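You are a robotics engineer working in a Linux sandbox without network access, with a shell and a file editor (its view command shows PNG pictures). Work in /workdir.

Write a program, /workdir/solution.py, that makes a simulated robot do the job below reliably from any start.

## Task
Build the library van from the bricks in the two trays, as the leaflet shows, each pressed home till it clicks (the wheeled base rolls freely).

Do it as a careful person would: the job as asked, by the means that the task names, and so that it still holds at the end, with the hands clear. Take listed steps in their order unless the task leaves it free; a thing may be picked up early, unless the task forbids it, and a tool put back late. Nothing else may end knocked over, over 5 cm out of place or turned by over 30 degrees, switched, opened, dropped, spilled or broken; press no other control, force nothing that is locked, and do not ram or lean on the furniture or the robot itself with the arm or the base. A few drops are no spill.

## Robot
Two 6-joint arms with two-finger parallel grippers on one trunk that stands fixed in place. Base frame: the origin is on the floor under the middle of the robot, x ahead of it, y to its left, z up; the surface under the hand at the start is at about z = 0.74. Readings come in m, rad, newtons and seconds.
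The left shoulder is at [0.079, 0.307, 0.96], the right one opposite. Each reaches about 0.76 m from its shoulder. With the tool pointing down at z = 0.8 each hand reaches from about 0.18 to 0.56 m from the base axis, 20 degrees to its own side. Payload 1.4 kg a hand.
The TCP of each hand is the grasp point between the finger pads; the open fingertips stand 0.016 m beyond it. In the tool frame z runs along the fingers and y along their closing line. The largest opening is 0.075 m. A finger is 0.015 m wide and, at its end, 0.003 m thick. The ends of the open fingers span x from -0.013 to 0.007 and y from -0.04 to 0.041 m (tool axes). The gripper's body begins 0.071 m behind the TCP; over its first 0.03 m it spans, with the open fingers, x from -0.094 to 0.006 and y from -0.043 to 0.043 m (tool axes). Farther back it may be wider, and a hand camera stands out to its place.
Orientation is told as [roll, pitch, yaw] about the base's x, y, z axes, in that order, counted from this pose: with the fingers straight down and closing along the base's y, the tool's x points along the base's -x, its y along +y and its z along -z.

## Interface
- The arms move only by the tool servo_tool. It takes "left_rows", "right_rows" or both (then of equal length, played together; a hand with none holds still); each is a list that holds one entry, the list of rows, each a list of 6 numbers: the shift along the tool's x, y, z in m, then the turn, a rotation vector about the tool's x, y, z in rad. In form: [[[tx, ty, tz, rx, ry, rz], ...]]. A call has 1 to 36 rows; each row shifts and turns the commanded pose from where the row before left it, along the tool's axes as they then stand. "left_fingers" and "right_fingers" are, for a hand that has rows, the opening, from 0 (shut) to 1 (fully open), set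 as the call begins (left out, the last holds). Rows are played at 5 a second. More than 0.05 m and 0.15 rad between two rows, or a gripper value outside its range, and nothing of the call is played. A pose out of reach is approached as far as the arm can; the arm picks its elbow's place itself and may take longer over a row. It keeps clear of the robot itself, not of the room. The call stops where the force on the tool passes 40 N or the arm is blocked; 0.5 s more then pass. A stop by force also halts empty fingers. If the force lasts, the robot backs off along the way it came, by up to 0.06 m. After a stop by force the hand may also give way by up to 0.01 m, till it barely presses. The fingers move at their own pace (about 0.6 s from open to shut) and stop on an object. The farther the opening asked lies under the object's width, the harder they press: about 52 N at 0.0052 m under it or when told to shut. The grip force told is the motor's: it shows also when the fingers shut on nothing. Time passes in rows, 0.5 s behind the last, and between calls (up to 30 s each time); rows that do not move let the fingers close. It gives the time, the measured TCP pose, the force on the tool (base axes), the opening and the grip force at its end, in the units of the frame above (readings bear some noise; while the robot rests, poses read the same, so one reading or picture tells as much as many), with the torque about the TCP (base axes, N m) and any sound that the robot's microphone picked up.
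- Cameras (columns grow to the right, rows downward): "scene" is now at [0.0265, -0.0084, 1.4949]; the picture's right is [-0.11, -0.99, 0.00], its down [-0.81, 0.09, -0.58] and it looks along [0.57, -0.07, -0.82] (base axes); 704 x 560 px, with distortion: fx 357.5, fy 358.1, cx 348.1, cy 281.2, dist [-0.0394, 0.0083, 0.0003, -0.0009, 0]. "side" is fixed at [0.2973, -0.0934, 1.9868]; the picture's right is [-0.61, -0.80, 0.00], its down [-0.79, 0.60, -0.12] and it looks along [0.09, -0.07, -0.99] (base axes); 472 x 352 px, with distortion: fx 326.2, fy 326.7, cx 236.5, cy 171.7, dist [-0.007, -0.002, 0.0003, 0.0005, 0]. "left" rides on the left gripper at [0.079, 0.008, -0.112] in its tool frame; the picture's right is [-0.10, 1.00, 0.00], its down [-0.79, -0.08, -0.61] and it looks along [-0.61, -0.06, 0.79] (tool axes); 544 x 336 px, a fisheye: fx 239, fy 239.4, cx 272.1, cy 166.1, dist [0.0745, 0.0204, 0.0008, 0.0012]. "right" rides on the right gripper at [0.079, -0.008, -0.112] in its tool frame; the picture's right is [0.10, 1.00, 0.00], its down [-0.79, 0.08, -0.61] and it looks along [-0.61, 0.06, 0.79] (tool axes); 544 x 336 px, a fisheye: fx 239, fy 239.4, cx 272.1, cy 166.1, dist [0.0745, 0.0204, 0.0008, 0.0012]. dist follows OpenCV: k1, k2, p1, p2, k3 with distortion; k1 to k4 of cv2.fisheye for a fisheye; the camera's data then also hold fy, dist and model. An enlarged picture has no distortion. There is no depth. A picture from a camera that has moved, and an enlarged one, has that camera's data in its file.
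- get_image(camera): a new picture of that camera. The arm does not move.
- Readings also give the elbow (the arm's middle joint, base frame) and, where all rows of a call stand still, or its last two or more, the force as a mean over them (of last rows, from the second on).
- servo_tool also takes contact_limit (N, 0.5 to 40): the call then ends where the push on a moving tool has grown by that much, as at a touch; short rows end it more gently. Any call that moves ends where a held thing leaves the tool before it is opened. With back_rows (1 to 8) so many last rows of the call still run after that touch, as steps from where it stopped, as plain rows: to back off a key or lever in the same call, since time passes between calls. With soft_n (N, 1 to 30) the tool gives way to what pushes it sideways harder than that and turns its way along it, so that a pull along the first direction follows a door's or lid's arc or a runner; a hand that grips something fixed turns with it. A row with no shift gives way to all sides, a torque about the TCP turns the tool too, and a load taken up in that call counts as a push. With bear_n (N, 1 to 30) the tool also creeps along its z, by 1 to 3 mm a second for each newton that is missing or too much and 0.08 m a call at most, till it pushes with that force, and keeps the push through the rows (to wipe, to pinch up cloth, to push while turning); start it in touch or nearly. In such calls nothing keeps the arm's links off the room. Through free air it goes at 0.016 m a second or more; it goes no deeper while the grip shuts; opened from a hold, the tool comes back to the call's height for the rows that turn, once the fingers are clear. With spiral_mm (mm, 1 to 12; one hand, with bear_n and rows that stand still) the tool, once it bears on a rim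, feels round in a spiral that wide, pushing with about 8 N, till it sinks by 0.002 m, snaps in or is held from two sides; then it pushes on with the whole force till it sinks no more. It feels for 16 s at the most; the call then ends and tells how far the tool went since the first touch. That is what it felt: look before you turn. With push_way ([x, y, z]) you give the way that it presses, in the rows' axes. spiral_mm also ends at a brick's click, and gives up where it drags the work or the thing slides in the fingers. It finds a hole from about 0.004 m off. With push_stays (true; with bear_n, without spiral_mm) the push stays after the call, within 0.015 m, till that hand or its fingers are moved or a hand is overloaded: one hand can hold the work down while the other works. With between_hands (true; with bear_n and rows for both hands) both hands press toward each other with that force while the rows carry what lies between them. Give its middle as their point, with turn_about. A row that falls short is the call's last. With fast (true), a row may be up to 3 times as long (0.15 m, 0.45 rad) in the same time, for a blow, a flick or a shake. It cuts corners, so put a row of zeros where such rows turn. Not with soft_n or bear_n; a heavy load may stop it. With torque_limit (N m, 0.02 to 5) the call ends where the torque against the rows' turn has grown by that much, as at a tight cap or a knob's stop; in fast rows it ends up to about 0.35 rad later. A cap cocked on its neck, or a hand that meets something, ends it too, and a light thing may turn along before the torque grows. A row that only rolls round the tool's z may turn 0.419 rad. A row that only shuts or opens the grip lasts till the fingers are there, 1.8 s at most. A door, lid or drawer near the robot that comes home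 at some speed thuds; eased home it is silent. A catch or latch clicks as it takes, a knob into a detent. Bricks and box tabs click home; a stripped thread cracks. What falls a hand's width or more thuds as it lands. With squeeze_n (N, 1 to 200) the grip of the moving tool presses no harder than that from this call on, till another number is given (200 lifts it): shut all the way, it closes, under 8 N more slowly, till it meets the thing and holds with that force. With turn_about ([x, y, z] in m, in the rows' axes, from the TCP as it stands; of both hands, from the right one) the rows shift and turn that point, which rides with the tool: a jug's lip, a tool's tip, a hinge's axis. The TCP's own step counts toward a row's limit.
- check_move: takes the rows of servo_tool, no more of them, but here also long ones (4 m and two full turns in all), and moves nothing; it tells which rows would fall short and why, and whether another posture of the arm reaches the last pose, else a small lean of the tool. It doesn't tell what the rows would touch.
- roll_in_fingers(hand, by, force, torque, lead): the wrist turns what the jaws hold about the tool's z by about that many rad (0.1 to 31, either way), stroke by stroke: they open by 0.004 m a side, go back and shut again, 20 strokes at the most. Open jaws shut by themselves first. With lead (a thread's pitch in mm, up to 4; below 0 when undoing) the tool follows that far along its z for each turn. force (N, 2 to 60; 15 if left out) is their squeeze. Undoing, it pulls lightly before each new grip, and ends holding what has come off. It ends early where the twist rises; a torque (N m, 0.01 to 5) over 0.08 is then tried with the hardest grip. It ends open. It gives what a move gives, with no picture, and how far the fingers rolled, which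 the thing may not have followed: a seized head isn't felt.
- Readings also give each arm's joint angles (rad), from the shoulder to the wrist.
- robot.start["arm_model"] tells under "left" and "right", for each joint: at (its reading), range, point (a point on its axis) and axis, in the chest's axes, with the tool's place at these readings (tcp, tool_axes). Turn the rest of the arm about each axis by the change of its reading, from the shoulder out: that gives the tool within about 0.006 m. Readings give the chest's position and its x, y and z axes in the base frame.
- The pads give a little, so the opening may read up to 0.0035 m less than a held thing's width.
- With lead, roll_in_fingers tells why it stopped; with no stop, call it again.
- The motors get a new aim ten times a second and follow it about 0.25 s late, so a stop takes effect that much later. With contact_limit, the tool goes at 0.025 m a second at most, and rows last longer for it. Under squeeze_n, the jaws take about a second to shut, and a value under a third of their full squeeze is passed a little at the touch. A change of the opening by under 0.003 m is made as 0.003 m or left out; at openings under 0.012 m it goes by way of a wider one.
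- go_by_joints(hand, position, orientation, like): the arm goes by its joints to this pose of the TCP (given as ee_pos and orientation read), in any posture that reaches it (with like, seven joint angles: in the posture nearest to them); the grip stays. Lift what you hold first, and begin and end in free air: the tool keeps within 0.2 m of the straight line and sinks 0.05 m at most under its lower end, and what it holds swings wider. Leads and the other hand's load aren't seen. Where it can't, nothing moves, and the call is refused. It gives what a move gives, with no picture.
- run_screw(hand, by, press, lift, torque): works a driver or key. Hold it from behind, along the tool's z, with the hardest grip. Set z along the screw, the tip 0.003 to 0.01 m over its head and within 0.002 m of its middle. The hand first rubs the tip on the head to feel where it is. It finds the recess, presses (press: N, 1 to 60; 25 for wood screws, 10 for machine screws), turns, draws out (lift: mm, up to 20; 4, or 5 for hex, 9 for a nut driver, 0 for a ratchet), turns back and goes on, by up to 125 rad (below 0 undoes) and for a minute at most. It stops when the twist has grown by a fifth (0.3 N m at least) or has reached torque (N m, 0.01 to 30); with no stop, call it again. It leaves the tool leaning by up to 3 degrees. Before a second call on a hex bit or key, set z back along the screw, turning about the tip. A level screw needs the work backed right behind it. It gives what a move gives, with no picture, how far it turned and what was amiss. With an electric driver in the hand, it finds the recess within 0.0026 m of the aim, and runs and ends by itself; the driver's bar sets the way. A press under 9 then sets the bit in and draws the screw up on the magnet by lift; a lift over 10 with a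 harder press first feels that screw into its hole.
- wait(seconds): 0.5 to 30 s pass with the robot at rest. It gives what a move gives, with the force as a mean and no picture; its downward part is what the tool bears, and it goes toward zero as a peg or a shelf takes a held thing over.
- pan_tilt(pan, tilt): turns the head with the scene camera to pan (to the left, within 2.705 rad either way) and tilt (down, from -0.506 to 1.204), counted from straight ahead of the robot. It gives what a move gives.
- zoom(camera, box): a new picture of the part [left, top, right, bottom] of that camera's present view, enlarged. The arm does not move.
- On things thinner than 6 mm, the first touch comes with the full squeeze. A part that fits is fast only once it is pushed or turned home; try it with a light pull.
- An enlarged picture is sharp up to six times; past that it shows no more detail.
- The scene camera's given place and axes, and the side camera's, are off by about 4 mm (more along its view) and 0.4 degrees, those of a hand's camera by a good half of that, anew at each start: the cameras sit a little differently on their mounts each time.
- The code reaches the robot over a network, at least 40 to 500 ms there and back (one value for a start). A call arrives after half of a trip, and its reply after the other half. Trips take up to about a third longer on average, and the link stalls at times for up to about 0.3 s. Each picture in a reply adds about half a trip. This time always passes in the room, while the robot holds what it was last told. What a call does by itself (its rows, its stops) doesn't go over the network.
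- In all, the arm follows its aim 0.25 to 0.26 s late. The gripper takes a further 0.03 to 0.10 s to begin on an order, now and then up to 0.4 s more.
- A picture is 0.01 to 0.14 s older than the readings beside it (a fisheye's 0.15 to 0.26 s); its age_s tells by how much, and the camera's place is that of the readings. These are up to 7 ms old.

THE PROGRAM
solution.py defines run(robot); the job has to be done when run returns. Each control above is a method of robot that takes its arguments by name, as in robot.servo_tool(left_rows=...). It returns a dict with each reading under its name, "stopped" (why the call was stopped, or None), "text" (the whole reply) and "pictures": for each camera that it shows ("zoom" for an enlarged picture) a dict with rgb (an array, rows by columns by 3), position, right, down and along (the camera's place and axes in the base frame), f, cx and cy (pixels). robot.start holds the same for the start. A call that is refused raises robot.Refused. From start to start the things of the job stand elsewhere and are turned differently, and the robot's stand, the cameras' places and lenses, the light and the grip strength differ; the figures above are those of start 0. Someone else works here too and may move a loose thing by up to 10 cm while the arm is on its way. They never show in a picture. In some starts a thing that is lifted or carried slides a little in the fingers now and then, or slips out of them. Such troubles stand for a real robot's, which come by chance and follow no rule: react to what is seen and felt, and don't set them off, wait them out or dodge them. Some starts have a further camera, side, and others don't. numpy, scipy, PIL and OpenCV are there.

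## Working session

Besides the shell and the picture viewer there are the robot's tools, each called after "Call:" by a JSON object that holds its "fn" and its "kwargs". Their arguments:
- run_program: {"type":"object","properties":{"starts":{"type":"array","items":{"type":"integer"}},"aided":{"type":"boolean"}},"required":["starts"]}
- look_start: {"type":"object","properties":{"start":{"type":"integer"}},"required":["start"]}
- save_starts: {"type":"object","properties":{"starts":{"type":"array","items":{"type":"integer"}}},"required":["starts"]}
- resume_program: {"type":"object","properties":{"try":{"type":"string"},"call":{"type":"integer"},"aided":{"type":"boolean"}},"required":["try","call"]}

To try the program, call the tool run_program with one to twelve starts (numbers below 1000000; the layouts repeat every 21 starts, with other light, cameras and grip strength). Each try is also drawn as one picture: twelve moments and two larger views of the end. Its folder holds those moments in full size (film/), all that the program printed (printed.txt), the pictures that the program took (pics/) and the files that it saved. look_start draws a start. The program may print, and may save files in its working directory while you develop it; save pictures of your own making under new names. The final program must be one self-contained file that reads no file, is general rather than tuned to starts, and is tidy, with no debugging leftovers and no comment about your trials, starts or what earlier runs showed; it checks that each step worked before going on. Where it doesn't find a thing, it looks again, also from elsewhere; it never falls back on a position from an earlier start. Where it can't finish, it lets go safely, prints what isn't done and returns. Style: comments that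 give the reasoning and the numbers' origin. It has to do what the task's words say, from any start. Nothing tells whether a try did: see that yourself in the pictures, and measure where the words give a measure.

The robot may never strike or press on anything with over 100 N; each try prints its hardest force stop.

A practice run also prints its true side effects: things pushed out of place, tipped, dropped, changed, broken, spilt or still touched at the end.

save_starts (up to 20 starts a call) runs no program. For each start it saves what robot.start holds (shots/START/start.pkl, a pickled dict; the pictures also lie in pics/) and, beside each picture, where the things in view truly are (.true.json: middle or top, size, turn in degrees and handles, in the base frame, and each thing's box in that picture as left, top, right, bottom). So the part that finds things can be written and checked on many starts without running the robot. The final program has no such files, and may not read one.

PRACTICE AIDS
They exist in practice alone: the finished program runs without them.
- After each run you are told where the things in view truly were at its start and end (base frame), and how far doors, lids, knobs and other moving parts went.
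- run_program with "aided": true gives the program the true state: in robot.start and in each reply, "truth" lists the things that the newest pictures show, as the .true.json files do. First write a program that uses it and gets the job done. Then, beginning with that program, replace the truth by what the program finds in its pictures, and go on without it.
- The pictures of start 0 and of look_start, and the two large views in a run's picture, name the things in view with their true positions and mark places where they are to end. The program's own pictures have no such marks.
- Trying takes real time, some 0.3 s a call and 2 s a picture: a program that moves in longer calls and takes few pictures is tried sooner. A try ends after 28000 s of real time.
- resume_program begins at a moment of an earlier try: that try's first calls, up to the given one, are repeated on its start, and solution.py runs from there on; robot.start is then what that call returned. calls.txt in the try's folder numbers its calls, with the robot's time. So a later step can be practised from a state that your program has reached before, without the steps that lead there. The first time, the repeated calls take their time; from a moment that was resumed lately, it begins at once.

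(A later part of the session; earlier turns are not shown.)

```bash
cd /workdir && sed -n 110,377p src/35_survey.py
```

```text
        self.leaflet = self.near_edge(paper, value)

        hue, saturation, value = hue_saturation_value(from_above(TABLE + TRAY_RIM_TOP), grey)
        tray = ((hue_gap(hue, 350) < 25) & (saturation > 0.08) | (hue_gap(hue, 30) < 20) & (saturation > 0.25))
        tray = morph(tray & self.on_table(x, y, 0.01) & (x > self.front + 0.02), cv2.MORPH_CLOSE, 3)
        self.trays = [self.rectangle_in(tray & (side * y > -0.05)) for side in (1, -1)]
        self.trays = [tray for tray in self.trays if tray is not None]
        self.rims = Solids([hull for tray in self.trays for hull in self.rims_of(*tray)])
        self.solids = self.rims
        if self.leaflet is not None:
            self.solids += Solids([[(x + back, y, TABLE + z) for x, y in self.leaflet
                                    for back, z in ((0, -0.02), (0.05, 0.3), (0.15, 0.3), (0.15, -0.02))]])

    def largest(self, mask, narrowest):
        """Outline points (base frame) of the largest patch, without holes and narrow outgrowths."""
        filled = np.zeros(mask.shape, np.uint8)
        cv2.drawContours(filled, cv2.findContours(mask.astype(np.uint8), cv2.RETR_EXTERNAL,
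                                                  cv2.CHAIN_APPROX_NONE)[0], -1, 1, -1)
        outlines = cv2.findContours(morph(filled, cv2.MORPH_OPEN, narrowest / self.STEP).astype(np.uint8),
                                    cv2.RETR_EXTERNAL, cv2.CHAIN_APPROX_NONE)[0]
        if not outlines:
            return None
        return max(outlines, key=cv2.contourArea)[:, 0, ::-1] * self.STEP + self.origin

    def near_edge(self, mask, value):
        """The two ends of the leaflet's foot: a line through the mask's near side, as far as an edge runs there."""
        outline = self.largest(mask, 0.05)
        if outline is None:
            return None
        ys = np.linspace(outline[:, 1].min() + 0.06, outline[:, 1].max() - 0.06, 15)
        xs = np.array([outline[np.abs(outline[:, 1] - y) < 2 * self.STEP, 0].min() for y in ys])
        slope = np.median((xs[7:] - xs[:-7]) / (ys[7:] - ys[:-7]))
        crossing, middle = np.median(xs - slope * ys), ys.mean()
        ys = middle + np.arange(-0.36, 0.36, self.STEP)
        cells = np.rint((np.c_[crossing + slope * ys, ys] - self.origin) / self.STEP).astype(int)
        across = value[np.clip(cells[:, :1] + np.arange(-5, 6), 0, len(value) - 1), cells[:, 1:]]
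        edge = morph(np.ptp(across, axis=1)[None] > 0.06, cv2.MORPH_CLOSE, 7)[0] | (np.abs(ys - middle) < 0.07)
        run = np.cumsum(~edge)
        ends = ys[run == run[len(ys) // 2]][[0, -1]]
        return np.c_[crossing + slope * ends, ends]

    def rectangle_in(self, mask):
        """Pose and half sizes of a tray. Medians of its sides ignore bricks that touch it."""
        outline = self.largest(mask, 0.06)
        if outline is None:
            return None
        middle = (outline.min(0) + outline.max(0)) / 2

        def sides(yaw):
            local = (outline - middle) @ turn((0, 0, yaw))[:2, :2]
            axis = np.abs(local / np.abs(local).max(0)).argmax(1)
            groups = [local[(axis == a) & (sign * local[:, a] > 0), a] for a in (0, 1) for sign in (-1, 1)]
            places = np.array([np.median(group) for group in groups])
            return sum(np.minimum(np.abs(g - p), 4 * MM).sum() for g, p in zip(groups, places)), places

        yaw = min(np.arange(-45, 45, 0.5) * DEG, key=lambda yaw: sides(yaw)[0])
        places = sides(yaw)[1].reshape(2, 2)
        return flat(*middle, TABLE, yaw) @ shift(*places.mean(1)), np.ptp(places, axis=1) / 2 + self.STEP / 2

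    @staticmethod
    def rims_of(frame, half):
        x, y = half
        rims = (((-x, -y), (TRAY_RIM - x, y)), ((x - TRAY_RIM, -y), (x, y)),
                ((-x, -y), (x, TRAY_RIM - y)), ((-x, y - TRAY_RIM), (x, y)))
        return [apply(frame, box_corners((*low, -0.02), (*high, TRAY_RIM_TOP))) for low, high in rims]

    def level(self, point):
        """Height of what lies under this point: the table or a tray's floor."""
        inside = any((np.abs(apply(inverse(frame), np.r_[point[:2], TABLE])[:2]) < half).all()
                     for frame, half in self.trays)
        return TABLE + inside * TRAY_FLOOR

    def on_table(self, x, y, margin):
        return (x > self.front + margin) & (x < 0.8) & (y > self.sides[0] + margin) & (y < self.sides[1] - margin)

    def work_space(self):
        """Corners of the space over the table in which the parts lie."""
        return box_corners((self.front - 0.02, self.sides[0] - 0.02, TABLE), (0.76, self.sides[1] + 0.02, TABLE + 0.05))

    def on_leaflet(self, x, y):
        """Mask of the points of the table that lie behind the leaflet's foot."""
        if self.leaflet is None:
            return np.zeros(np.shape(x), bool)
        (x0, y0), (x1, y1) = self.leaflet
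        return (x > np.interp(y, (y0, y1), (x0, x1)) - 6 * MM) & (y > y0 - 0.01) & (y < y1 + 0.01)

    def settled(self, shape, frame):
        return shape.settled(self.level(apply(frame, shape.middle)), frame)


def silhouette(picture, solids, grow=0):
    """Mask of the picture that these bodies cover."""
    mask = np.zeros(picture.rgb.shape[:2], np.uint8)
    for hull in solids.hulls:
        outline = cv2.convexHull(np.rint(picture.project(hull)[0].clip(-2e4, 2e4)).astype(np.int32))
        cv2.fillConvexPoly(mask, outline, 1)
        if grow:
            cv2.polylines(mask, [outline], True, 1, 2 * grow)
    return mask > 0


class Part:
    """A loose thing as last seen."""

    def __init__(self, colour, kind, frame=np.eye(4), shape=None):
        self.colour, self.kind, self.frame, self.shape = colour, kind, frame, shape or SHAPES[kind]
        self.evidence = 0.0     # how clearly the picture in which it was found showed it
        self.seen_as = None     # what ties a hand's sightings of it together

    def __str__(self):
        return f"{self.colour} {self.kind}"

    @property
    def middle(self):
        return apply(self.frame, self.shape.middle)

    @property
    def solids(self):
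        return self.shape.solids.moved(self.frame)

    @property
    def rest(self):
        return self.shape.rest_at(self.frame)

    @property
    def bottom(self):
        return apply(self.frame, self.shape.corners)[:, 2].min()

    @property
    def perched(self):
        """Whether it lies on the van."""
        return self.bottom > TABLE + DECK_BOTTOM

    def overlaps(self, other):
        inner = box_points(self.shape.middle + (self.shape.box.hulls[0] - self.shape.middle) * 0.75, 5 * MM)
        return other.shape.bodies.distance(apply(inverse(other.frame) @ self.frame, inner)).min() < -MM

    def on_each_side(self):
        return [Part(self.colour, self.kind, rest, self.shape) for rest in self.shape.rests]


def distinct_yaws(model):
    """The yaws that differ to the eye, as closely as the part's size needs."""
    span = 360 // len(symmetries(model.kind)) if model.shape is SHAPES[model.kind] else 360
    if abs(model.frame[2, 2]) < 0.9:    # half a turn gives what lying on the opposite side would
        span = max(span, 180)
    size = max(model.shape.high - model.shape.low)
    return np.arange(0, span, 15 if size < 0.025 else 9 if size < 0.05 else 6 if size < 0.1 else 4) * DEG


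def matches_near(picture, mask, models, pixel, reach, level, screens=None):
    """Parts like these models (which give a kind and how it lies) around a pixel of their colour's mask.

    level gives the height of what lies under a point.
    """
    near = picture.on_level(pixel, TABLE + 0.015)
    hidden = False if screens is None else silhouette(picture, screens)
    for model in models:
        shape = model.shape
        lying = shape.set_on(level(near), model.frame)
        middle = apply(lying, shape.middle)
        spot = picture.on_level(pixel, middle[2])
        guesses = [flat(*spot, yaw) @ shift(*-middle) @ lying for yaw in distinct_yaws(model)]
        for _, guess in search(picture, shape, guesses, reach, cell=1.3 * MM)[:3]:
            guess = shape.set_on(level(apply(guess, shape.middle)), guess)
            fit = refine(picture, shape, guess, lying_spread(0.01, *picture.level_spread, 0.2), 2.5 * MM, screens)
            part = Part(model.colour, model.kind, fit.frame, shape)
            inside = silhouette(picture, part.solids)
            if fit.count and inside.any():
                part.evidence = evidence_of(fit, (mask | hidden)[inside].mean(), model.colour in HUES)
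                part.score = fit.score
                yield part


def best_set(candidates, wanted):
    """Of these candidates, those with most evidence that neither overlap nor are more than is wanted."""
    distinct = []
    for part in sorted(candidates, key=lambda part: -part.evidence):
        if not any(other.kind == part.kind and np.linalg.norm(other.middle - part.middle) < 5 * MM
                   for other in distinct):
            distinct.append(part)

    def best(rest, wanted):
        rest = [part for part in rest if part.kind in wanted]
        if not rest:
            return []
        first, still_wanted = rest[0], list(wanted)
        still_wanted.remove(first.kind)
        apart = [part for part in rest[1:] if not clashes[id(first), id(part)]]
        return max([first] + best(apart, still_wanted), best(rest[1:], wanted),
                   key=lambda parts: sum(part.evidence for part in parts))

    distinct = distinct[:18]
    clashes = {(id(a), id(b)): a.overlaps(b) or b.overlaps(a) for a, b in itertools.combinations(distinct, 2)}
    return best(distinct, wanted)


class Overview:
    """A view of the table with about 1.5 pixels to the millimetre, sorted by colours."""

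    def __init__(self, picture, furniture, known=()):
        self.picture, self.furniture, self.known = picture, furniture, list(known)
        corners = np.float32([(0, 0), (1, 0), (1, 1), (0, 1)] * picture.size)
        to_table = cv2.getPerspectiveTransform(corners, np.float32(picture.on_level(corners, TABLE)[:, :2]))
        x, y = cv2.split(cv2.perspectiveTransform(
            np.dstack(np.meshgrid(*(np.arange(n, dtype=np.float32) for n in picture.size))), to_table))
        self.open = furniture.on_table(x, y, -0.004) & ~furniture.on_leaflet(x, y)
        grey = table_grey(picture.smooth[self.open & (x > 0.32) & (x < 0.66) & (np.abs(y) < 0.45)][::50])
        for part in known:
            self.open &= ~silhouette(picture, part.solids, grow=6)
        _, saturation, value = tones = hue_saturation_value(picture.smooth, grey)
        # Seeds are where a part surely is, and colours all that may belong to it.
        self.colours = {colour: colour_mask(colour, *tones, lenient=True) for colour in (*HUES, "white")}
        self.seeds = {colour: colour_mask(colour, *tones) for colour in HUES}
        black = (value < 0.33) & ~np.any(list(self.seeds.values()), 0)
        wood = silhouette(picture, furniture.rims, grow=6) | (x < furniture.front + 6 * MM)
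        for colour in ("red", "orange", "yellow"):
            self.seeds[colour] &= ~wood | (saturation > WOOD_SATURATION)
        # White parts hardly differ from the table in colour, but they are full of edges.
        coloured = black | (saturation > 0.28)
        steep = cv2.magnitude(*picture.slopes).mean(2) > 1.3 * picture.faint
        edgy = morph(steep & self.open & ~morph(coloured, cv2.MORPH_DILATE, 9), cv2.MORPH_CLOSE, 19)
        self.seeds.update(white=morph(edgy, cv2.MORPH_OPEN, 9),
                          black=morph(morph(black, cv2.MORPH_CLOSE, 9), cv2.MORPH_OPEN, 11))
        self.colours["black"] = coloured | edgy     # the base gets built on

    def candidates(self, models):
        """All that looks like one of these models, which are of one colour."""
        picture, colour, found = self.picture, models[0].colour, []
        rest = morph(self.seeds[colour] & self.open, cv2.MORPH_OPEN, 3)
        for _ in range(30):
            # The thickest patch that is left comes first.
            density = cv2.blur(rest.astype(np.float32), (41, 41))
            pixel = np.array(cv2.minMaxLoc(cv2.blur(density, (21, 21)))[3])
            scale = picture.scale_at(picture.on_level(pixel, TABLE))
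            if density.max() * 41 ** 2 < 110 * (MM * scale) ** 2:
                break
            reach = 0.07 if colour == "black" else 0.03
            half = int((reach + max(max(model.shape.high - model.shape.low) for model in models) * 0.7) * scale)
            corner = np.maximum(pixel - half, 0)
            cut = np.s_[corner[1]:pixel[1] + half, corner[0]:pixel[0] + half]
            detail = picture.cut_out(cut)
            parts = [part for part in matches_near(detail, self.colours[colour][cut], models,
                                                   pixel - corner, reach, self.furniture.level)
                     if part.evidence > 5 and self.furniture.on_table(*part.middle[:2], 0)
                     and not self.furniture.on_leaflet(*part.middle[:2]) and not any(map(part.overlaps, self.known))]
            found += parts
            before = rest[cut].sum()
            for part in sorted(parts, key=lambda part: -part.evidence)[:1]:
                rest[cut] &= ~silhouette(detail, part.solids, grow=5)
            if before - rest[cut].sum() < 100:
                rest = cv2.circle(rest.astype(np.uint8), tuple(map(int, pixel)), 32, 0, -1) > 0
        return found

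    def find(self, wanted):
        """The wanted parts (models, one for each), as far as they are found. They get masked out."""
        parts = []
        for colour in sorted({model.colour for model in wanted}, key=lambda colour: colour == "white"):
            kinds = [model.kind for model in wanted if model.colour == colour]
            for sides in (np.s_[:1], np.s_[1:]):    # what does not stand upright may have fallen over
                models = {model.kind: model for model in wanted if model.colour == colour and model.kind in kinds}
                models = [lying for model in models.values() for lying in model.on_each_side()[sides]]
                for part in best_set(self.candidates(models), kinds) if models else ():
                    self.open &= ~silhouette(self.picture, part.solids)
                    self.known.append(part)
                    parts.append(part)
                    kinds.remove(part.kind)
        return parts
```

```bash
cd /workdir && cat src/70_fetch.py; ls runs/032_start91
```

```text
# ---------------------------------------------------------------------------
# Moving parts to where they are needed
# ---------------------------------------------------------------------------

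HANDY_REACH = 0.35      # from its shoulder, an arm is steadiest about here
STEADY_REACH = 0.41     # with the van's middle farther out, the arm sways over its far side
FAR, PULL = 0.62, 0.045     # past this reach only tilted grips are left; how far such a part is pulled in
AWKWARD = 6.5           # a grip that costs more is tilted, leaning and skewed all at once, or has failed
# Half length and width of the patch kept free for the van: room to roll, and for the fingers.
SITE = np.array([0.105, 0.07])


def ease(hand, tools):
    """Slack (rad) left at these poses and on the way back from them; under 0 they won't do."""
    joints = hand.joints_for(tools)
    slack = np.minimum(hand.link.slack(joints) - 0.06, hand.slack(tools @ shift(z=-FIRST_LOOK)) - 0.02)
    # Where an upright tool would sway, a tilted one has to do: that brings the wrist nearer.
    return np.where((tools[..., 2, 2] < -0.99) & (hand.link.sway(joints) > 1.2 * MM), -1, slack)


class Porter(Bench):
    """Plans which hand takes a part by which grip, and where it sets it down."""

    def __init__(self, robot):
        super().__init__(robot)
        self.builder = None     # the hand that mounts the parts
        self.site = None        # where the van is to stand

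    def times_failed(self, hand, tools):
        """For each of these poses, how many grips within 20 mm and 12 degrees of it have gone wrong."""
        return sum((np.abs(tools - tool) < pose(np.full((3, 3), 0.2), [0.02] * 3) + MM).all((1, 2))
                   for other, tool in self.failures if other is hand) + np.zeros(len(tools))

    def ways_to_take(self, part, hands, grips, obstacles):
        """(cost, hand, grip) of the ways that are in reach and have room, the best first."""
        tools = part.frame @ np.array([grip.tool for grip in grips])
        ways = [(grip.cost + 0.06 / (slack + 0.04) + sway / MM + 4 * failed, hand, grip, sway) for hand in hands
                for grip, slack, sway, failed in zip(grips, ease(hand, tools), hand.link.sway(hand.joints_for(tools)),
                                                     self.times_failed(hand, tools)) if slack > 0]
        for cost, hand, grip, sway in sorted(ways, key=lambda way: way[0])[:250]:
            room = self.opening_for(part.frame @ grip.tool, grip.width, obstacles)[1]
            if room > LEAST_ROOM:
                yield cost + max(0, 1 - (room - sway) / (5 * MM)) * 3, hand, grip

    def on_site(self, points, margin=0.0):
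        site = self.van.frame if self.van_stands_well() else self.site
        return (np.abs(apply(inverse(site), points)[..., :2]) < SITE + margin).all(-1)

    def free_places(self, part, obstacles, shunned=None, lying=None):
        """Poses on the table or in a tray with room around them, and what each costs.

        The part lies on the same side as now, or as in the given pose.
        """
        lying = part.shape.set_on(0, part.shape.rests[part.rest] if lying is None else lying)
        lying = shift(*-apply(lying, part.shape.middle)[:2]) @ lying
        spots = np.array([(x, y, TABLE + 9 * MM) for x in np.arange(self.furniture.front + 0.035, 0.6, 0.015)
                          for y in np.arange(-0.42, 0.421, 0.015)])
        radius = np.linalg.norm(apply(lying, part.shape.corners)[:, :2], axis=1).max()
        spare = np.minimum(obstacles.distance(spots, 0.08), spots[:, 0] - self.furniture.front - 0.01) - radius
        fit = (spare > 5 * MM) & ~self.on_site(spots, radius - 3 * MM)
        if shunned is not None:
            fit &= np.linalg.norm(spots[:, None, :2] - shunned[:, :2], axis=2).min(1) > 0.06 + radius
        spots, spare = spots[fit], spare[fit]
        costs = (np.abs(self.builder.link.reach(spots) - HANDY_REACH) / 0.07) ** 2 - np.minimum(spare, 0.025) / 0.012
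        costs += np.linalg.norm(spots - part.middle, axis=1) / 0.4
        yaws = np.array([spin(z=yaw * DEG) for yaw in range(0, 360, 15)]) @ lying
        places = np.array([shift(x, y, self.furniture.level((x, y))) for x, y, _ in spots]).reshape(-1, 1, 4, 4) @ yaws
        return places.reshape(-1, 4, 4), np.repeat(costs, len(yaws))

    def places_for_builder(self, part, grips, obstacles):
        """The free places from which the builder reaches the part with one of these grips."""
        places, costs = self.free_places(part, obstacles)
        slack = np.max([ease(self.builder, places @ grip.tool) for grip in grips[:8]], 0)
        fit = slack > 0.02
        return places[fit], costs[fit] + 0.06 / (slack[fit] + 0.02)

    def plan_carry(self, part, ways, places, costs, obstacles, grips_after=None):
        """The best (hand, grip, place) that has room at the place, also for one of the grips after."""
        if not ways or not len(places):
            return None
        tools = [inverse(squared(inverse(grip.tool), part.shape)) for _, _, grip in ways]
        slack = np.array([ease(hand, places @ tool) for (_, hand, _), tool in zip(ways, tools)])
        totals = np.add.outer([cost for cost, _, _ in ways], costs) + 0.03 / (np.abs(slack) + 0.02)
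        totals[slack <= 0] = np.inf
        for _ in range(min(200, (slack > 0).sum())):
            way, index = np.unravel_index(totals.argmin(), totals.shape)
            (_, hand, grip), there = ways[way], Part(part.colour, part.kind, places[index])
            if self.opening_for(there.frame @ tools[way], grip.width, obstacles)[1] >= LEAST_ROOM + MM and (
                    grips_after is None or any(self.ways_to_take(there, [self.builder], grips_after, obstacles))):
                return hand, grip, there.frame
            # What is in the way there may well be in the way of the neighbouring plans.
            totals += 0.2 * (np.linalg.norm((places - there.frame)[:, :2, 3], axis=1) < 0.02)
            totals[way, index] = np.inf
        return None

    def some_ways(self, part, obstacles):
        """A choice of ways to take a part, with each hand that can."""
        grips = grips_for(part.kind, part.rest)
        return [way for hand in self.hands
                for way in itertools.islice(self.ways_to_take(part, [hand], grips, obstacles), 30)]

    def carry(self, part, plan):
        hand, grip, place = plan
        self.pick(hand, part, grip)
        self.put_down(hand, place, place @ inverse(squared(inverse(grip.tool), part.shape)))

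    def set_aside(self, hand, grips_after=None):
        """Set the held part down: best where the builder can take it anew, at worst where it came from."""
        part, obstacles = hand.held, self.obstacles(hand.held)
        way = [(0, hand, Grip(inverse(hand.hold), min(hand.opening, 4 * PITCH), 0))]
        plan = grips_after and self.plan_carry(part, way, *self.places_for_builder(part, grips_after, obstacles),
                                               obstacles, grips_after)
        plan = plan or self.plan_carry(part, way, *self.free_places(part, obstacles), obstacles)
        place = plan[2] if plan else hand.taken_at @ hand.hold
        self.put_down(hand, place, place @ inverse(hand.hold))

    def in_the_way(self, part, tools, width):
        """The other loose parts that the gripper would come near at these poses."""
        return [other for other in self.parts if other not in (part, self.van)
                and any(self.opening_for(tool, width, Obstacles(other.shape.box.moved(other.frame)))[1]
                        < LEAST_ROOM + 1.5 * MM for tool in tools)]

    def clear_away(self, part, shunned, depth=0):
        """Move a part to some place that is off the site and away from these points."""
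        obstacles = self.obstacles(part)
        plan = self.plan_carry(part, self.some_ways(part, obstacles),
                               *self.free_places(part, obstacles, shunned), obstacles)
        if plan:
            return self.carry(part, plan)
        if depth < 2:
            for _, _, grip in self.some_ways(part, self.obstacles(part, loose=False))[:1]:
                for other in self.in_the_way(part, [part.frame @ grip.tool], grip.width)[:1]:
                    return self.clear_away(other, np.vstack([shunned, part.middle]), depth + 1)
        raise Trouble(f"the {part} cannot be moved out of the way")

    def nearest_hand(self, part):
        return min(self.hands, key=lambda hand: hand.link.reach(part.middle))

    def pull_nearer(self, part, obstacles):
        """Hook a stud with the fingertips and slide the part toward the shoulder; False if that can't be done.

        Over the part the tool can tilt more than beside it, and so it reaches farther.
        """
        hand, fork = self.nearest_hand(part), 4 * MM    # opened this far, the tips centre on the stud
        outward = unit((part.middle - hand.link.points[0]) * (1, 1, 0))
        pull = shift(*-PULL * outward)
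        if (part.rest or part.kind.startswith("window")
                or obstacles.distance(apply(pull @ part.frame, part.shape.corners)).min() < 0):
            return False    # it would roll, tip over or get caught
        # Pulled by a near stud in line with its middle, it follows without turning much.
        stud = min(apply(part.frame, part.shape.studs),
                   key=lambda stud: abs(np.cross(stud - part.middle, outward)[2]) + 0.5 * stud @ outward)
        for beyond, tilt in itertools.product((8 * MM, 2 * MM), (40, 44, 48, 52, 55)):
            tool = pose(pointing(math.atan2(outward[1], outward[0]), tilt * DEG), stud + beyond * outward)
            tool = tool @ shift(x=-FINGER_FRONT, z=-FINGERTIP)
            if ease(hand, shift(*3 * MM * outward) @ tool) > 0 and obstacles.room(tool, fork) > LEAST_ROOM:
                break
        else:
            return False
        note("PULL", hand=hand.name, part=str(part), beyond=beyond, tilt=tilt)
        on_part = inverse(part.frame) @ tool
        self.travel(hand, hand.joints_for(shift(z=0.015) @ tool @ shift(z=-0.04)), FULL_OPENING)
        for reach in (0.015, 5 * MM):
            self.locate(hand, part, reach)
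            hand.glide(shift(z=0.015) @ part.frame @ on_part @ shift(z=-0.01))
        hand.set_fingers(fork)
        tool = part.frame @ on_part
        hand.glide(shift(z=0.012) @ tool)
        tool = shift(z=-2 * MM) @ tool      # so that the tips bear lightly on the top
        hand.glide(tool, step=0.003, free=False)
        note("  on it", miss=inverse(tool) @ hand.tool, force=hand.force)
        hand.glide(shift(*-(PULL + beyond - STUD_RADIUS) * outward) @ tool, step=0.004, free=False)
        note("  pulled", miss=inverse(pull @ tool) @ hand.tool, force=hand.force)
        hand.glide(shift(z=0.03) @ hand.tool)
        hand.set_fingers(FULL_OPENING)
        # It is looked for halfway, as it may have come all the way or not at all.
        part.frame, part.seen_as = shift(*-PULL / 2 * outward) @ part.frame, None
        self.locate(hand, part, 0.03)
        return True

    def bring(self, part, targets, grips_after=None):
        """One move that gets a part to one of its targets, or makes that easier.

        targets(obstacles) gives places and their costs.
        """
        obstacles = self.obstacles(part)
        ways = self.some_ways(part, obstacles)
        if self.nearest_hand(part).link.reach(part.middle) > FAR and all(cost > AWKWARD for cost, _, _ in ways):
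            if self.pull_nearer(part, obstacles):
                return None
        plan = self.plan_carry(part, ways, *targets(obstacles), obstacles, grips_after)
        if plan:
            return self.carry(part, plan)
        # Would it work without the other loose parts? Then one of them has to go.
        fixed = self.obstacles(part, loose=False)
        plan = self.plan_carry(part, self.some_ways(part, fixed), *targets(fixed), fixed, grips_after)
        if plan:
            _, grip, place = plan
            near = [other for other in self.parts if other not in (part, self.van)
                    and np.linalg.norm((other.frame - place)[:2, 3]) < 0.1]
            near.sort(key=lambda other: np.linalg.norm((other.frame - place)[:2, 3]))
            for other in (near if ways else self.in_the_way(part, [part.frame @ grip.tool], grip.width))[:1]:
                return self.clear_away(other, np.array([part.middle, place[:3, 3]]))
        # Else halfway: to where a hand can take it from straight above.
        plan = self.plan_carry(part, ways, *self.free_places(part, obstacles, part.middle[None]), obstacles)
        if plan:
            return self.carry(part, plan)
        raise Trouble(f"no hand can take the {part}")

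    def turn_over(self, part):
        """One move toward standing a fallen part upright.

        The table lets the tool tilt by about 45 degrees either way, which rolls the
        part nearly onto its next side; it drops the rest of the way as it is let go.
        """
        obstacles, grips = self.obstacles(part), rolling_grips(part)
        ways = list(itertools.islice(self.ways_to_take(part, self.hands, grips, obstacles), 30))
        for angle, way in itertools.product((90, 84, 78), sorted(ways, key=lambda way: way[0])):
            lying = part.shape.set_on(TABLE, rolled(part, way[2], angle))
            if Obstacles(Solids()).room(lying @ way[2].tool, way[2].width + 0.014) > LEAST_ROOM + MM:
                plan = self.plan_carry(part, [way], *self.free_places(part, obstacles, lying=lying), obstacles)
                if plan:
                    return self.carry(part, plan)
        return self.bring(part, lambda obstacles: self.places_for_builder(part, grips, obstacles), grips)

    def choose_site(self):
        """Pick the builder and the van's place.

        The van stands across that arm's reach. The arm comes down on an arc, and
        so pushes sideways on the wheels, where they do not roll.
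        """
        furniture, fixed, sites = self.furniture, Obstacles(self.furniture.solids), []
        loose = np.array([part.middle for part in self.parts if part is not self.van]).reshape(-1, 3)
        outline = box_points(box_corners((-0.08, -0.047, 5 * MM), (0.08, 0.047, 6 * MM)), 0.01)
        for hand, x, y in itertools.product(self.hands, np.arange(0.28, 0.52, 0.01), np.arange(-0.4, 0.401, 0.01)):
            shoulder, reach = hand.link.points[0], hand.link.reach(np.array([x, y, 0]))
            level = furniture.level((x, y))
            self.site = flat(x, y, level, math.atan2(y - shoulder[1], x - shoulder[0]) + math.pi / 2)
            points = apply(self.site, outline)
            if (not 0.3 < reach < 0.47 or points[:, 0].min() < furniture.front + 0.02
                    or fixed.distance(points).min() < 5 * MM):
                continue
            # Parts on the site or out of this hand's reach cost a move each, and the middle is
            # needed for handing parts over. A tray only serves if the free table is too far off.
            moves = self.on_site(loose, 0.015).sum() + 0.5 * (hand.link.reach(loose) > 0.47).sum()
            cost = ((reach - HANDY_REACH) / 0.04) ** 2 + 0.6 * moves - min(y * np.sign(shoulder[1]), 0.2) / 0.03
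            sites.append((cost + 10 * (level > TABLE) + 20 * (reach > STEADY_REACH), hand, self.site))
        if not sites:
            raise Trouble("there is no room for the van")
        _, self.builder, self.site = min(sites, key=lambda site: site[0])
        note("SITE", hand=self.builder.name, site=self.site, reach=float(self.builder.link.reach(self.site[:3, 3])))

    def van_stands_well(self):
        """Once it is built on, the van is only carried back if it has gone far or to the table's edge,
        and if it still fits in the gripper."""
        miss, leeway = inverse(self.site) @ self.van.frame, 2.5 if self.mounted else 1
        wheels = apply(self.van.frame, [(x, y * WHEEL_FACES[1], 0) for x in (-AXLE, AXLE) for y in (-1, 1)])
        return (np.abs([miss[0, 3] / 0.025, miss[1, 3] / 0.015, miss[1, 0] / math.sin(9 * DEG)]).max() < leeway
                and wheels[:, 0].min() > self.furniture.front + 3 * MM or self.van.shape.high[2] > 0.102)

    def prepare_site(self):
        """One move toward having the van alone on its site; False if it is there already."""
        for part in sorted(self.parts, key=lambda part: np.linalg.norm(part.middle - self.site[:3, 3])):
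            if part is not self.van and self.on_site(apply(part.frame, part.shape.corners), -8 * MM).any():
                self.clear_away(part, self.site[None, :3, 3])
                return True
        if self.van_stands_well():
            return False
        self.bring(self.van, lambda _: (np.array([self.site, self.site @ spin(z=math.pi)]), np.zeros(2)))
        return True
calls.txt
ck
film
film.png
fits
keep.pkl
log.pkl
notes.txt
pics
printed.txt
solution.py
```

```bash
cd /workdir && cat dev/pr.py; python dev/pr.py runs/032_start91 runs/032_start94 | cut -c1-220; grep -n "MOUNT slot=white window" runs/032_start91/notes.txt
```

```text
import sys,re
for d in sys.argv[1:]:
    print('==',d);row=''
    for l in open(d+'/notes.txt'):
        w=l.split();n=w[0];t=w[1]
        if t=='MOUNT':
            if row: print(row)
            row='%s %s:'%(n,l.split('slot=')[1].strip().replace('brick ','').replace(' at ',''));pressed=False
        elif t=='press': row+=' %.0fN'%float(l.split()[-1].strip(']'));pressed=True
        elif t=='measure' and row and pressed:
            v=re.search(r'seen=\[([^]]*)\]',l)[1].split();row+='(%s %s %s)'%tuple(v[:3]);pressed=False
        elif t=='HEARD': row+=' *'+l.split('what=')[1].strip().replace('click','C').replace('pop','POP').replace(', ','')
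        elif t=='MISSED': row+=' MISS'
        elif t=='SEATED': row+=' |'+n
        elif t=='FINISH': row+=' F'+('' if l.split('slot=')[1].split(' at')[0].replace('brick ','') in row.split(':')[0] else '['+l.split('slot=')[1].split(' at')[0]+']')
        elif t=='LATCHED': row+=' ='+l.split('left=')[1].strip()
        elif t in('TROUBLE','STOPPED'): row+='\n   !! '+l.strip()[:130]
        if t not in('press','HEARD','measure'): pressed=False
    print(row)
== runs/032_start91

   !! 57 STOPPED why=stopped in row 7 (right hand): the held thing left the tool; the commanded pose is now the measured one
   !! 57 TROUBLE what=the right arm was stopped: stopped in row 7 (right hand): the held thing left the tool; the commanded pose is now 
   !! 58 TROUBLE what=the black base is not in the fingers
98 teal 2x4(-2, -1): *C 25N(-0.4 0.0 -0.1) |120 =0
132 teal 2x4(-2, 1): 26N(-0.0 0.0 0.5) |185 F *C 26N =0
228 teal 2x4(1, 0): *C 25N(-0.0 -0.1 0.2) |254 =0
282 teal slope 2x4(3, 0): 26N(0.3 -0.1 -0.0) |319 F *C 26N =0
362 red 1x2(-2.5, 0): *C 9N(0.0 0.2 0.1) |390 =0
424 yellow 1x2(-1.5, 0): 9N(0.1 -0.4 -0.1) |445 F *C 11N =0
472 blue 1x2(-0.5, 0): 8N(0.1 -0.4 -0.4) |497 F *C 10N =0
522 green 1x2(-2.5, 0): *C 8N(0.0 0.3 -0.1) |550 =0
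563 purple 1x2(-1.5, 0): 9N(0.3 -0.7 -0.7) |595 F *C 9N =0
636 orange 1x2(-0.5, 0): *C 10N(0.0 -0.2 0.1) |657 =0
668 white window 1x2(1, -1.5): 12N(0.6 0.5 4.1) MISS 11N(0.4 0.4 4.4) MISS 11N(-0.1 0.5 4.3) MISS 11N(-0.1 0.5 4.4) MISS 13N(0.7 0.4 4.3) MISS 11N(0.3 -0.4 3.6) MISS 11N(0.8 0.2 4.3) MISS 11N(0.5 0.3 4.3) MISS 10N(0.5 0.
838 white window 1x2(1, 1.5): *C 8N(0.5 -0.2 -0.5) |863 =0
899 white window 1x4(2.5, 0): 14N(-0.2 -0.4 0.2) |930 F *POPC 17N *C 24N =0
960 white window 1x4(-3.5, 0): *C 13N(-0.1 0.4 -0.7) |981 =0
1015 teal plate 2x4(-2, -1): 16N(-0.0 0.3 -0.0) |1030 F *C 20N =0
1057 teal plate 2x4(-2, 1): 17N(0.0 0.2 -0.3) |1075 F *C 19N =0
1118 white plate 3x4(1.5, 0): *C 24N(0.0 -0.0 -0.3) |1141 =0
1174 yellow slope 2x2(-1, 0): *C 14N(-0.4 -0.1 -0.3) |1191 =0
1228 orange round 1x1(1.5, -0.5): 6N(-1.0 -0.4 2.3) 9N(-0.9 -0.3 2.4) 14N(-0.9 -0.4 2.3) MISS 4N(-1.3 0.2 0.9) |1307 F *C 8N =0
1350 yellow slope 2x2(-3, 0): 13N(-0.1 -0.2 0.1) |1369 F 16N *C 22N =0
== runs/032_start94
79 teal 2x4(-2, -1): *C 26N(-0.7 0.1 -0.5) |110 =0
141 teal 2x4(-2, 1): *C 27N(0.1 0.2 -0.3) |164 =0
202 teal 2x4(1, 0): *C 26N(-0.1 -0.3 -0.2) |240 =0
307 teal slope 2x4(3, 0): 26N(0.5 -0.3 -0.1) |332 F *C 26N =0
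356 red 1x2(-2.5, 0): *C 10N(-0.0 0.6 -0.6) |379 =0
393 yellow 1x2(-1.5, 0): 11N(-0.4 -3.3 2.3) 14N(-0.4 -2.8 3.1) 20N(0.3 -3.4 1.9) MISS 11N(-0.8 -2.2 2.4) 15N(-0.7 -1.9 2.8) 22N(-0.7 -2.2 2.5) MISS 11N(-0.3 -2.3 2.5) 15N(-0.3 -2.8 2.0) 22N(-0.5 -3.3 1.6) MISS
   !! 494 TROUBLE what=the yellow brick 1x2 has slid too far in the fingers
522 yellow 1x2(-1.5, 0): *C 9N(-0.0 -0.8 -1.1) |556 =0
586 blue 1x2(-0.5, 0): *C 10N(-0.4 -1.1 -1.5) |608 =0
640 green 1x2(-2.5, 0): *C 9N(0.1 0.8 -1.0) |665 =0
700 purple 1x2(-1.5, 0): *C 8N(-0.2 -1.0 -1.1) |727 =0
740 orange 1x2(-0.5, 0): 8N(0.0 -0.9 -1.2) |759 F *C 8N =0
805 white window 1x2(1, -1.5): 9N(0.3 0.0 0.2) |835 F *C 9N =0
884 white window 1x2(1, 1.5): 10N(0.3 0.3 3.3) *C |954 =0
987 white window 1x4(2.5, 0): 14N(-0.0 -0.8 -0.4) |1013 F 13N *C 22N =0
1053 white window 1x4(-3.5, 0): 14N(-0.1 0.5 -0.7) |1125 F *C 15N =0
1150 teal plate 2x4(-2, -1): *C 18N(-0.0 -0.1 -0.1) |1179 =0
1209 teal plate 2x4(-2, 1): 18N(0.1 0.3 1.5) 25N(0.0 0.3 1.2) |1240 F 17N *C 25N =0
1278 white plate 3x4(1.5, 0): 26N(0.2 0.1 0.3) |1308 F 25N *C 26N =0
1332 yellow slope 2x2(-1, 0): *C 15N(-0.0 0.2 0.5) |1351 =0
   !! 1357 TROUBLE what=the orange round 1x1 is not where it was
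1379 orange round 1x1(1.5, -0.5): *C 5N(1.1 -0.1 -1.6) |1413 =0
1444 yellow slope 2x2(-3, 0): *C 14N(0.2 0.1 -0.1) |1473 =0
609:668 MOUNT slot=white window 1x2 at (1, -1.5)
754:838 MOUNT slot=white window 1x2 at (1, 1.5)
812:899 MOUNT slot=white window 1x4 at (2.5, 0)
869:960 MOUNT slot=white window 1x4 at (-3.5, 0)
```

```bash
cd /workdir && sed -n 609,754p runs/032_start91/notes.txt | grep -v "travel" | sed -e 's/scores=/s=/; s/force=.*//' | cut -c1-150 | head -120
```

```text
668 MOUNT slot=white window 1x2 at (1, -1.5)
670 hold score=0.493 miss=[-0.0 -0.2 -0.0 -0.0 0.2 -0.4] opening=0.0147 hold=[2.0 -0.1 37.1 0.5 -179.9 -0.3]
671 locate hand=right part=black base score=0.511 miss=[-0.8 0.6 0.9 0.2 0.3 0.2]
673 measure seen=[4.0 -2.9 52.9 -0.1 -0.6 0.8] s=[0.49 0.492] van=[0.5 -0.8 -0.5 -0.2 -0.1 0.0] 
675 measure seen=[3.4 -1.7 8.1 -0.1 -0.6 0.9] s=[0.562 0.398] van=[0.7 0.2 0.4 -0.0 -0.0 -0.2] 
675   land at at=[3.1 -4.0 3.8 -0.9 -0.5 0.9] promise=8.64e-16
677 measure seen=[1.0 2.2 8.4 0.7 0.2 1.0] s=[0.532 0.361] van=[-0.3 0.4 -0.1 0.1 -0.1 0.1] 
677   land at at=[0.6 -0.4 3.8 -0.2 0.3 1.0] promise=0.417
679 measure seen=[0.5 2.4 8.8 0.6 0.3 1.1] s=[0.533 0.347] van=[0.3 -0.0 -0.3 0.1 -0.0 -0.1] 
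679   land at at=[0.2 -0.4 3.8 -0.4 0.4 1.1] promise=0.403
681 measure seen=[0.7 2.8 8.9 0.6 0.3 1.1] s=[0.513 0.34] van=[-0.1 0.2 -0.2 0.0 0.0 0.0] 
681   land at at=[0.3 -0.0 3.8 -0.4 0.4 1.1] promise=0.966
683   press n=9 
684 measure seen=[0.6 0.5 4.1 -0.2 0.3 1.1] s=[0.539 0.33] van=[-0.5 -1.6 -2.5 -0.3 0.1 0.0] 
687 measure seen=[0.4 0.4 4.4 -0.2 0.7 1.1] s=[0.536 0.344] van=[-0.1 1.1 1.5 0.1 -0.2 0.1] 
689 measure seen=[0.9 4.1 10.6 1.0 0.3 1.1] s=[0.509 0.359] van=[-0.3 -0.1 0.2 -0.0 0.1 -0.1] 
689 MISSED spot=[0.328 -0.0407]
690 locate hand=right part=black base score=0.475 miss=[-0.1 -0.3 0.0 -0.2 -0.0 0.2]
691 measure seen=[0.9 4.1 10.6 1.0 0.3 1.1] s=[0.517 0.361] van=[0.1 0.3 0.0 0.2 0.0 -0.2] 
691   land at at=[0.5 0.3 3.8 -0.3 0.5 1.1] promise=0.685
693 measure seen=[0.8 3.7 10.8 0.9 0.3 1.1] s=[0.515 0.372] van=[0.0 -0.2 -0.1 -0.0 -0.0 -0.0] 
693   land at at=[0.4 -0.1 3.8 -0.4 0.5 1.1] promise=0.95
695   press n=9 
696 measure seen=[0.4 0.4 4.4 -0.3 0.3 1.0] s=[0.525 0.337] van=[-0.6 -0.3 -1.3 -0.0 0.2 0.1] 
699 measure seen=[0.4 0.4 4.4 -0.3 0.4 1.1] s=[0.516 0.338] van=[-0.7 -0.2 0.8 -0.0 0.1 -0.0] 
701 measure seen=[0.7 2.1 7.4 0.2 0.6 1.2] s=[0.528 0.356] van=[0.2 0.8 0.8 0.2 -0.3 -0.1] 
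701 MISSED spot=[0.381 -0.0874]
702 locate hand=right part=black base score=0.476 miss=[0.1 -0.4 -0.1 -0.3 -0.1 0.2]
703 measure seen=[0.7 2.1 7.4 0.2 0.5 1.2] s=[0.514 0.344] van=[-0.3 0.4 0.2 0.3 0.2 -0.2] 
703   land at at=[0.5 0.1 3.8 -0.5 0.6 1.2] promise=0.227
705 measure seen=[0.4 2.8 7.3 0.3 0.7 -0.1] s=[0.515 0.368] van=[-0.2 -0.8 0.1 -0.3 -0.0 0.2] 
705   land at at=[0.1 0.9 3.8 -0.3 0.8 -0.1] promise=0.0402
707 measure seen=[0.5 2.1 7.3 0.2 0.6 -0.1] s=[0.509 0.355] van=[-0.2 0.4 0.1 0.1 0.1 -0.1] 
707   land at at=[0.2 0.1 3.8 -0.5 0.7 -0.1] promise=0.544
709 measure seen=[-0.1 2.1 7.4 0.2 0.7 -0.2] s=[0.517 0.366] van=[0.1 -0.1 -0.0 -0.0 0.0 0.0] 
709   land at at=[-0.3 0.1 3.8 -0.5 0.8 -0.2] promise=0.917
711   press n=9 
712 measure seen=[-0.1 0.5 4.3 -0.3 1.0 -0.2] s=[0.518 0.375] van=[-0.9 -0.1 -1.5 -0.0 0.0 0.0] 
715 measure seen=[-0.2 0.5 4.4 -0.3 1.1 -0.2] s=[0.526 0.376] van=[-0.6 0.1 1.0 0.0 0.1 0.0] 
717 measure seen=[0.3 3.2 9.5 0.6 1.1 -0.1] s=[0.53 0.365] van=[0.0 0.4 0.1 0.1 -0.2 -0.1] 
717 MISSED spot=[-0.313 0.117]
718 locate hand=right part=black base score=0.493 miss=[0.1 -0.1 -0.1 -0.1 -0.2 0.1]
719 measure seen=[0.3 3.2 9.5 0.6 1.1 -0.2] s=[0.541 0.37] van=[-0.2 0.1 0.3 0.1 0.2 -0.0] 
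719   land at at=[-0.0 0.1 3.8 -0.6 1.2 -0.2] promise=0.967
721   press n=9 
722 measure seen=[-0.1 0.5 4.4 -0.4 1.1 -0.2] s=[0.511 0.367] van=[0.1 -0.5 -1.3 -0.1 0.1 -0.0] 
725 measure seen=[-0.1 0.5 4.4 -0.5 1.2 -0.2] s=[0.522 0.375] van=[-0.4 0.1 0.7 -0.0 0.0 -0.0] 
727 measure seen=[0.2 2.6 8.3 0.2 1.2 -0.2] s=[0.538 0.372] van=[-0.0 -0.1 0.6 0.0 -0.1 0.0] 
727 MISSED spot=[-0.0441 0.096]
728 locate hand=right part=black base score=0.497 miss=[0.2 -0.1 0.0 -0.1 -0.3 0.0]
729 measure seen=[0.2 2.6 8.3 0.2 1.2 -0.1] s=[0.543 0.371] van=[-0.2 0.2 0.2 0.1 0.2 0.0] 
729   land at at=[-0.1 0.1 3.8 -0.7 1.3 -0.1] promise=0.536
731 measure seen=[0.6 2.5 8.3 0.2 1.0 -0.1] s=[0.523 0.377] van=[-0.0 -0.0 -0.1 -0.0 0.0 -0.0] 
731   land at at=[0.3 0.0 3.8 -0.7 1.1 -0.1] promise=0.653
733 measure seen=[1.1 2.4 8.1 0.2 1.0 -0.1] s=[0.529 0.374] van=[-0.0 0.0 0.1 0.0 -0.0 0.0] 
733   land at at=[0.8 0.0 3.8 -0.7 1.1 -0.1] promise=0.999
735   press n=9 
736 measure seen=[0.7 0.4 4.3 -0.5 1.1 -0.2] s=[0.508 0.368] van=[-0.1 -0.3 -1.8 -0.1 0.0 -0.0] 
739 measure seen=[0.8 0.4 4.3 -0.7 1.2 -0.2] s=[0.514 0.369] van=[-0.1 1.1 1.6 0.2 -0.0 0.0] 
741 measure seen=[1.2 3.7 10.5 0.4 1.2 -0.1] s=[0.52 0.387] van=[-0.6 -0.5 -0.1 -0.0 0.0 -0.0] 
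741 MISSED spot=[0.773 0.045]
742 locate hand=right part=black base score=0.496 miss=[0.1 -0.2 0.0 -0.1 -0.2 0.0]
743 measure seen=[1.2 3.7 10.5 0.4 1.2 -0.1] s=[0.528 0.383] van=[-0.1 0.1 0.1 0.1 0.2 -0.0] 
743   land at at=[0.8 0.0 3.8 -0.9 1.4 -0.1] promise=0.535
745 locate hand=right part=black base score=0.508 miss=[-0.2 0.6 0.4 0.1 -0.2 0.0]
747 measure seen=[2.3 -2.1 50.6 0.2 -1.0 0.8] s=[0.504 0.491] van=[-0.0 -0.1 0.8 0.1 0.1 -0.0] 
749 measure seen=[2.3 -2.9 50.9 0.0 -0.8 1.0] s=[0.509 0.488] van=[0.6 -0.0 -0.2 -0.1 -0.1 -0.0] 
751 measure seen=[2.4 -2.7 8.2 -0.0 -0.9 1.0] s=[0.504 0.397] van=[-0.4 -0.8 -0.0 -0.1 0.1 -0.1] 
751   land at at=[2.2 -5.2 3.8 -0.9 -0.8 1.0] promise=8.55e-20
753 measure seen=[0.3 2.2 8.4 1.0 -0.1 1.1] s=[0.515 0.407] van=[-0.1 0.6 0.4 0.1 -0.1 0.0] 
753   land at at=[0.1 -0.3 3.8 0.1 -0.0 1.1] promise=0.868
755   press n=9 
756 measure seen=[0.3 -0.4 3.6 0.0 -0.1 0.8] s=[0.535 0.391] van=[-0.5 -1.3 -2.6 -0.3 0.1 0.0] 
759 measure seen=[0.5 -0.4 3.3 -0.1 0.1 0.7] s=[0.539 0.378] van=[-0.4 0.4 1.2 0.1 -0.0 -0.0] 
761 measure seen=[0.6 0.8 6.6 0.2 0.1 0.3] s=[0.522 0.328] van=[0.0 0.7 -0.1 0.2 -0.1 0.4] 
761 MISSED spot=[0.0802 -0.331]
762 locate hand=right part=black base score=0.486 miss=[0.0 -0.4 0.1 -0.3 -0.1 0.2]
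763 measure seen=[0.4 0.8 6.7 0.3 -0.0 0.2] s=[0.525 0.348] van=[-0.2 0.5 -0.1 0.3 0.3 -0.1] 
763   land at at=[0.3 -0.9 3.8 -0.3 0.0 0.2] promise=0.0337
765 measure seen=[1.2 2.1 6.3 0.6 -0.0 0.4] s=[0.53 0.366] van=[-0.0 -0.9 -0.2 -0.2 -0.2 -0.1] 
765   land at at=[1.1 0.7 3.8 0.1 0.0 0.4] promise=0.228
767 measure seen=[1.1 1.0 6.3 0.3 -0.2 0.3] s=[0.531 0.344] van=[-0.2 0.0 0.2 0.1 0.2 0.0] 
767   land at at=[1.0 -0.4 3.8 -0.2 -0.1 0.3] promise=0.559
769 measure seen=[1.1 1.0 6.4 0.2 -0.2 0.3] s=[0.526 0.349] van=[0.0 0.1 0.0 0.0 -0.0 -0.0] 
769   land at at=[0.9 -0.5 3.8 -0.3 -0.1 0.3] promise=0.451
771 measure seen=[1.1 1.5 6.3 0.4 -0.1 0.3] s=[0.529 0.357] van=[0.1 0.0 -0.0 -0.0 -0.1 0.0] 
771   land at at=[1.0 0.0 3.8 -0.1 -0.0 0.3] promise=0.991
773   press n=9 
774 measure seen=[0.8 0.2 4.3 -0.2 -0.2 0.3] s=[0.484 0.356] van=[-0.5 -0.3 -1.5 -0.1 0.1 0.1] 
777 measure seen=[0.9 0.2 4.1 -0.3 -0.0 0.3] s=[0.505 0.352] van=[0.1 0.8 1.9 0.1 -0.1 -0.0] 
779 measure seen=[1.2 3.4 10.1 1.0 0.0 0.3] s=[0.538 0.376] van=[-0.4 -0.0 -0.1 -0.0 -0.0 -0.0] 
779 MISSED spot=[0.979 0.0399]
780 locate hand=right part=black base score=0.484 miss=[0.0 -0.2 -0.1 -0.1 -0.1 0.2]
781 measure seen=[1.2 3.4 10.2 1.0 0.0 0.3] s=[0.519 0.381] van=[0.0 0.2 0.0 0.1 0.1 -0.2] 
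781   land at at=[0.8 -0.1 3.8 -0.2 0.2 0.3] promise=0.367
783 measure seen=[-0.0 3.6 10.4 1.1 0.4 0.3] s=[0.546 0.383] van=[-0.1 0.9 0.5 0.1 -0.0 0.0] 
783   land at at=[-0.4 0.0 3.8 -0.2 0.6 0.3] promise=0.919
785   press n=9 
786 measure seen=[0.5 0.3 4.3 -0.2 0.4 0.2] s=[0.536 0.375] van=[-1.0 -1.0 -2.2 -0.2 0.2 0.1] 
789 measure seen=[0.4 0.3 4.4 -0.2 0.5 0.2] s=[0.527 0.364] van=[-0.2 0.3 1.4 0.0 0.0 -0.0] 
791 measure seen=[0.8 3.5 10.0 0.9 0.5 0.3] s=[0.539 0.373] van=[-0.0 -0.2 -0.0 -0.0 -0.1 -0.1] 
791 MISSED spot=[-0.423 0.0338]
792 locate hand=right part=black base score=0.497 miss=[0.1 -0.2 -0.1 -0.1 -0.2 0.1]
793 measure seen=[0.8 3.5 10.0 0.9 0.6 0.3] s=[0.548 0.376] van=[-0.1 0.2 0.1 0.1 0.1 -0.2] 
793   land at at=[0.4 0.1 3.8 -0.3 0.7 0.3] promise=0.7
795 measure seen=[1.2 5.1 9.9 1.3 0.5 0.3] s=[0.526 0.39] van=[-0.3 -0.9 -0.0 -0.2 0.1 -0.0] 
795   land at at=[0.8 1.8 3.8 0.1 0.6 0.3] promise=0.00408
797 measure seen=[0.0 3.7 10.0 0.9 0.7 0.3] s=[0.527 0.38] van=[-0.2 0.4 0.1 0.1 0.1 -0.1] 
797   land at at=[-0.3 0.3 3.8 -0.3 0.8 0.3] promise=0.366
799 measure seen=[0.9 3.6 9.9 0.9 0.5 0.4] s=[0.548 0.389] van=[0.2 0.0 -0.0 -0.0 -0.0 0.0] 
799   land at at=[0.5 0.2 3.8 -0.3 0.6 0.4] promise=0.829
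801   press n=9 
802 measure seen=[0.5 0.5 4.2 -0.2 0.7 0.3] s=[0.514 0.384] van=[-0.8 -0.3 -1.2 -0.0 0.1 0.1] 
805 measure seen=[0.5 0.5 4.2 -0.2 0.7 0.2] s=[0.537 0.373] van=[-0.2 0.5 1.3 0.1 -0.0 -0.0] 
807 measure seen=[0.8 3.3 9.4 0.7 0.7 0.3] s=[0.53 0.385] van=[0.1 0.9 0.3 0.1 -0.1 -0.0] 
807 MISSED spot=[0.544 0.232]
808 locate hand=right part=black base score=0.495 miss=[0.1 -0.1 -0.1 -0.1 -0.2 0.1]
809 measure seen=[0.8 3.3 9.5 0.7 0.8 0.4] s=[0.551 0.381] van=[-0.1 0.1 0.1 0.1 0.1 -0.1] 
809   land at at=[0.5 0.2 3.8 -0.4 0.9 0.3] promise=0.617
811 measure seen=[0.9 2.6 9.5 0.6 0.7 0.3] s=[0.528 0.384] van=[-0.4 -1.0 0.1 -0.1 0.1 -0.0] 
```

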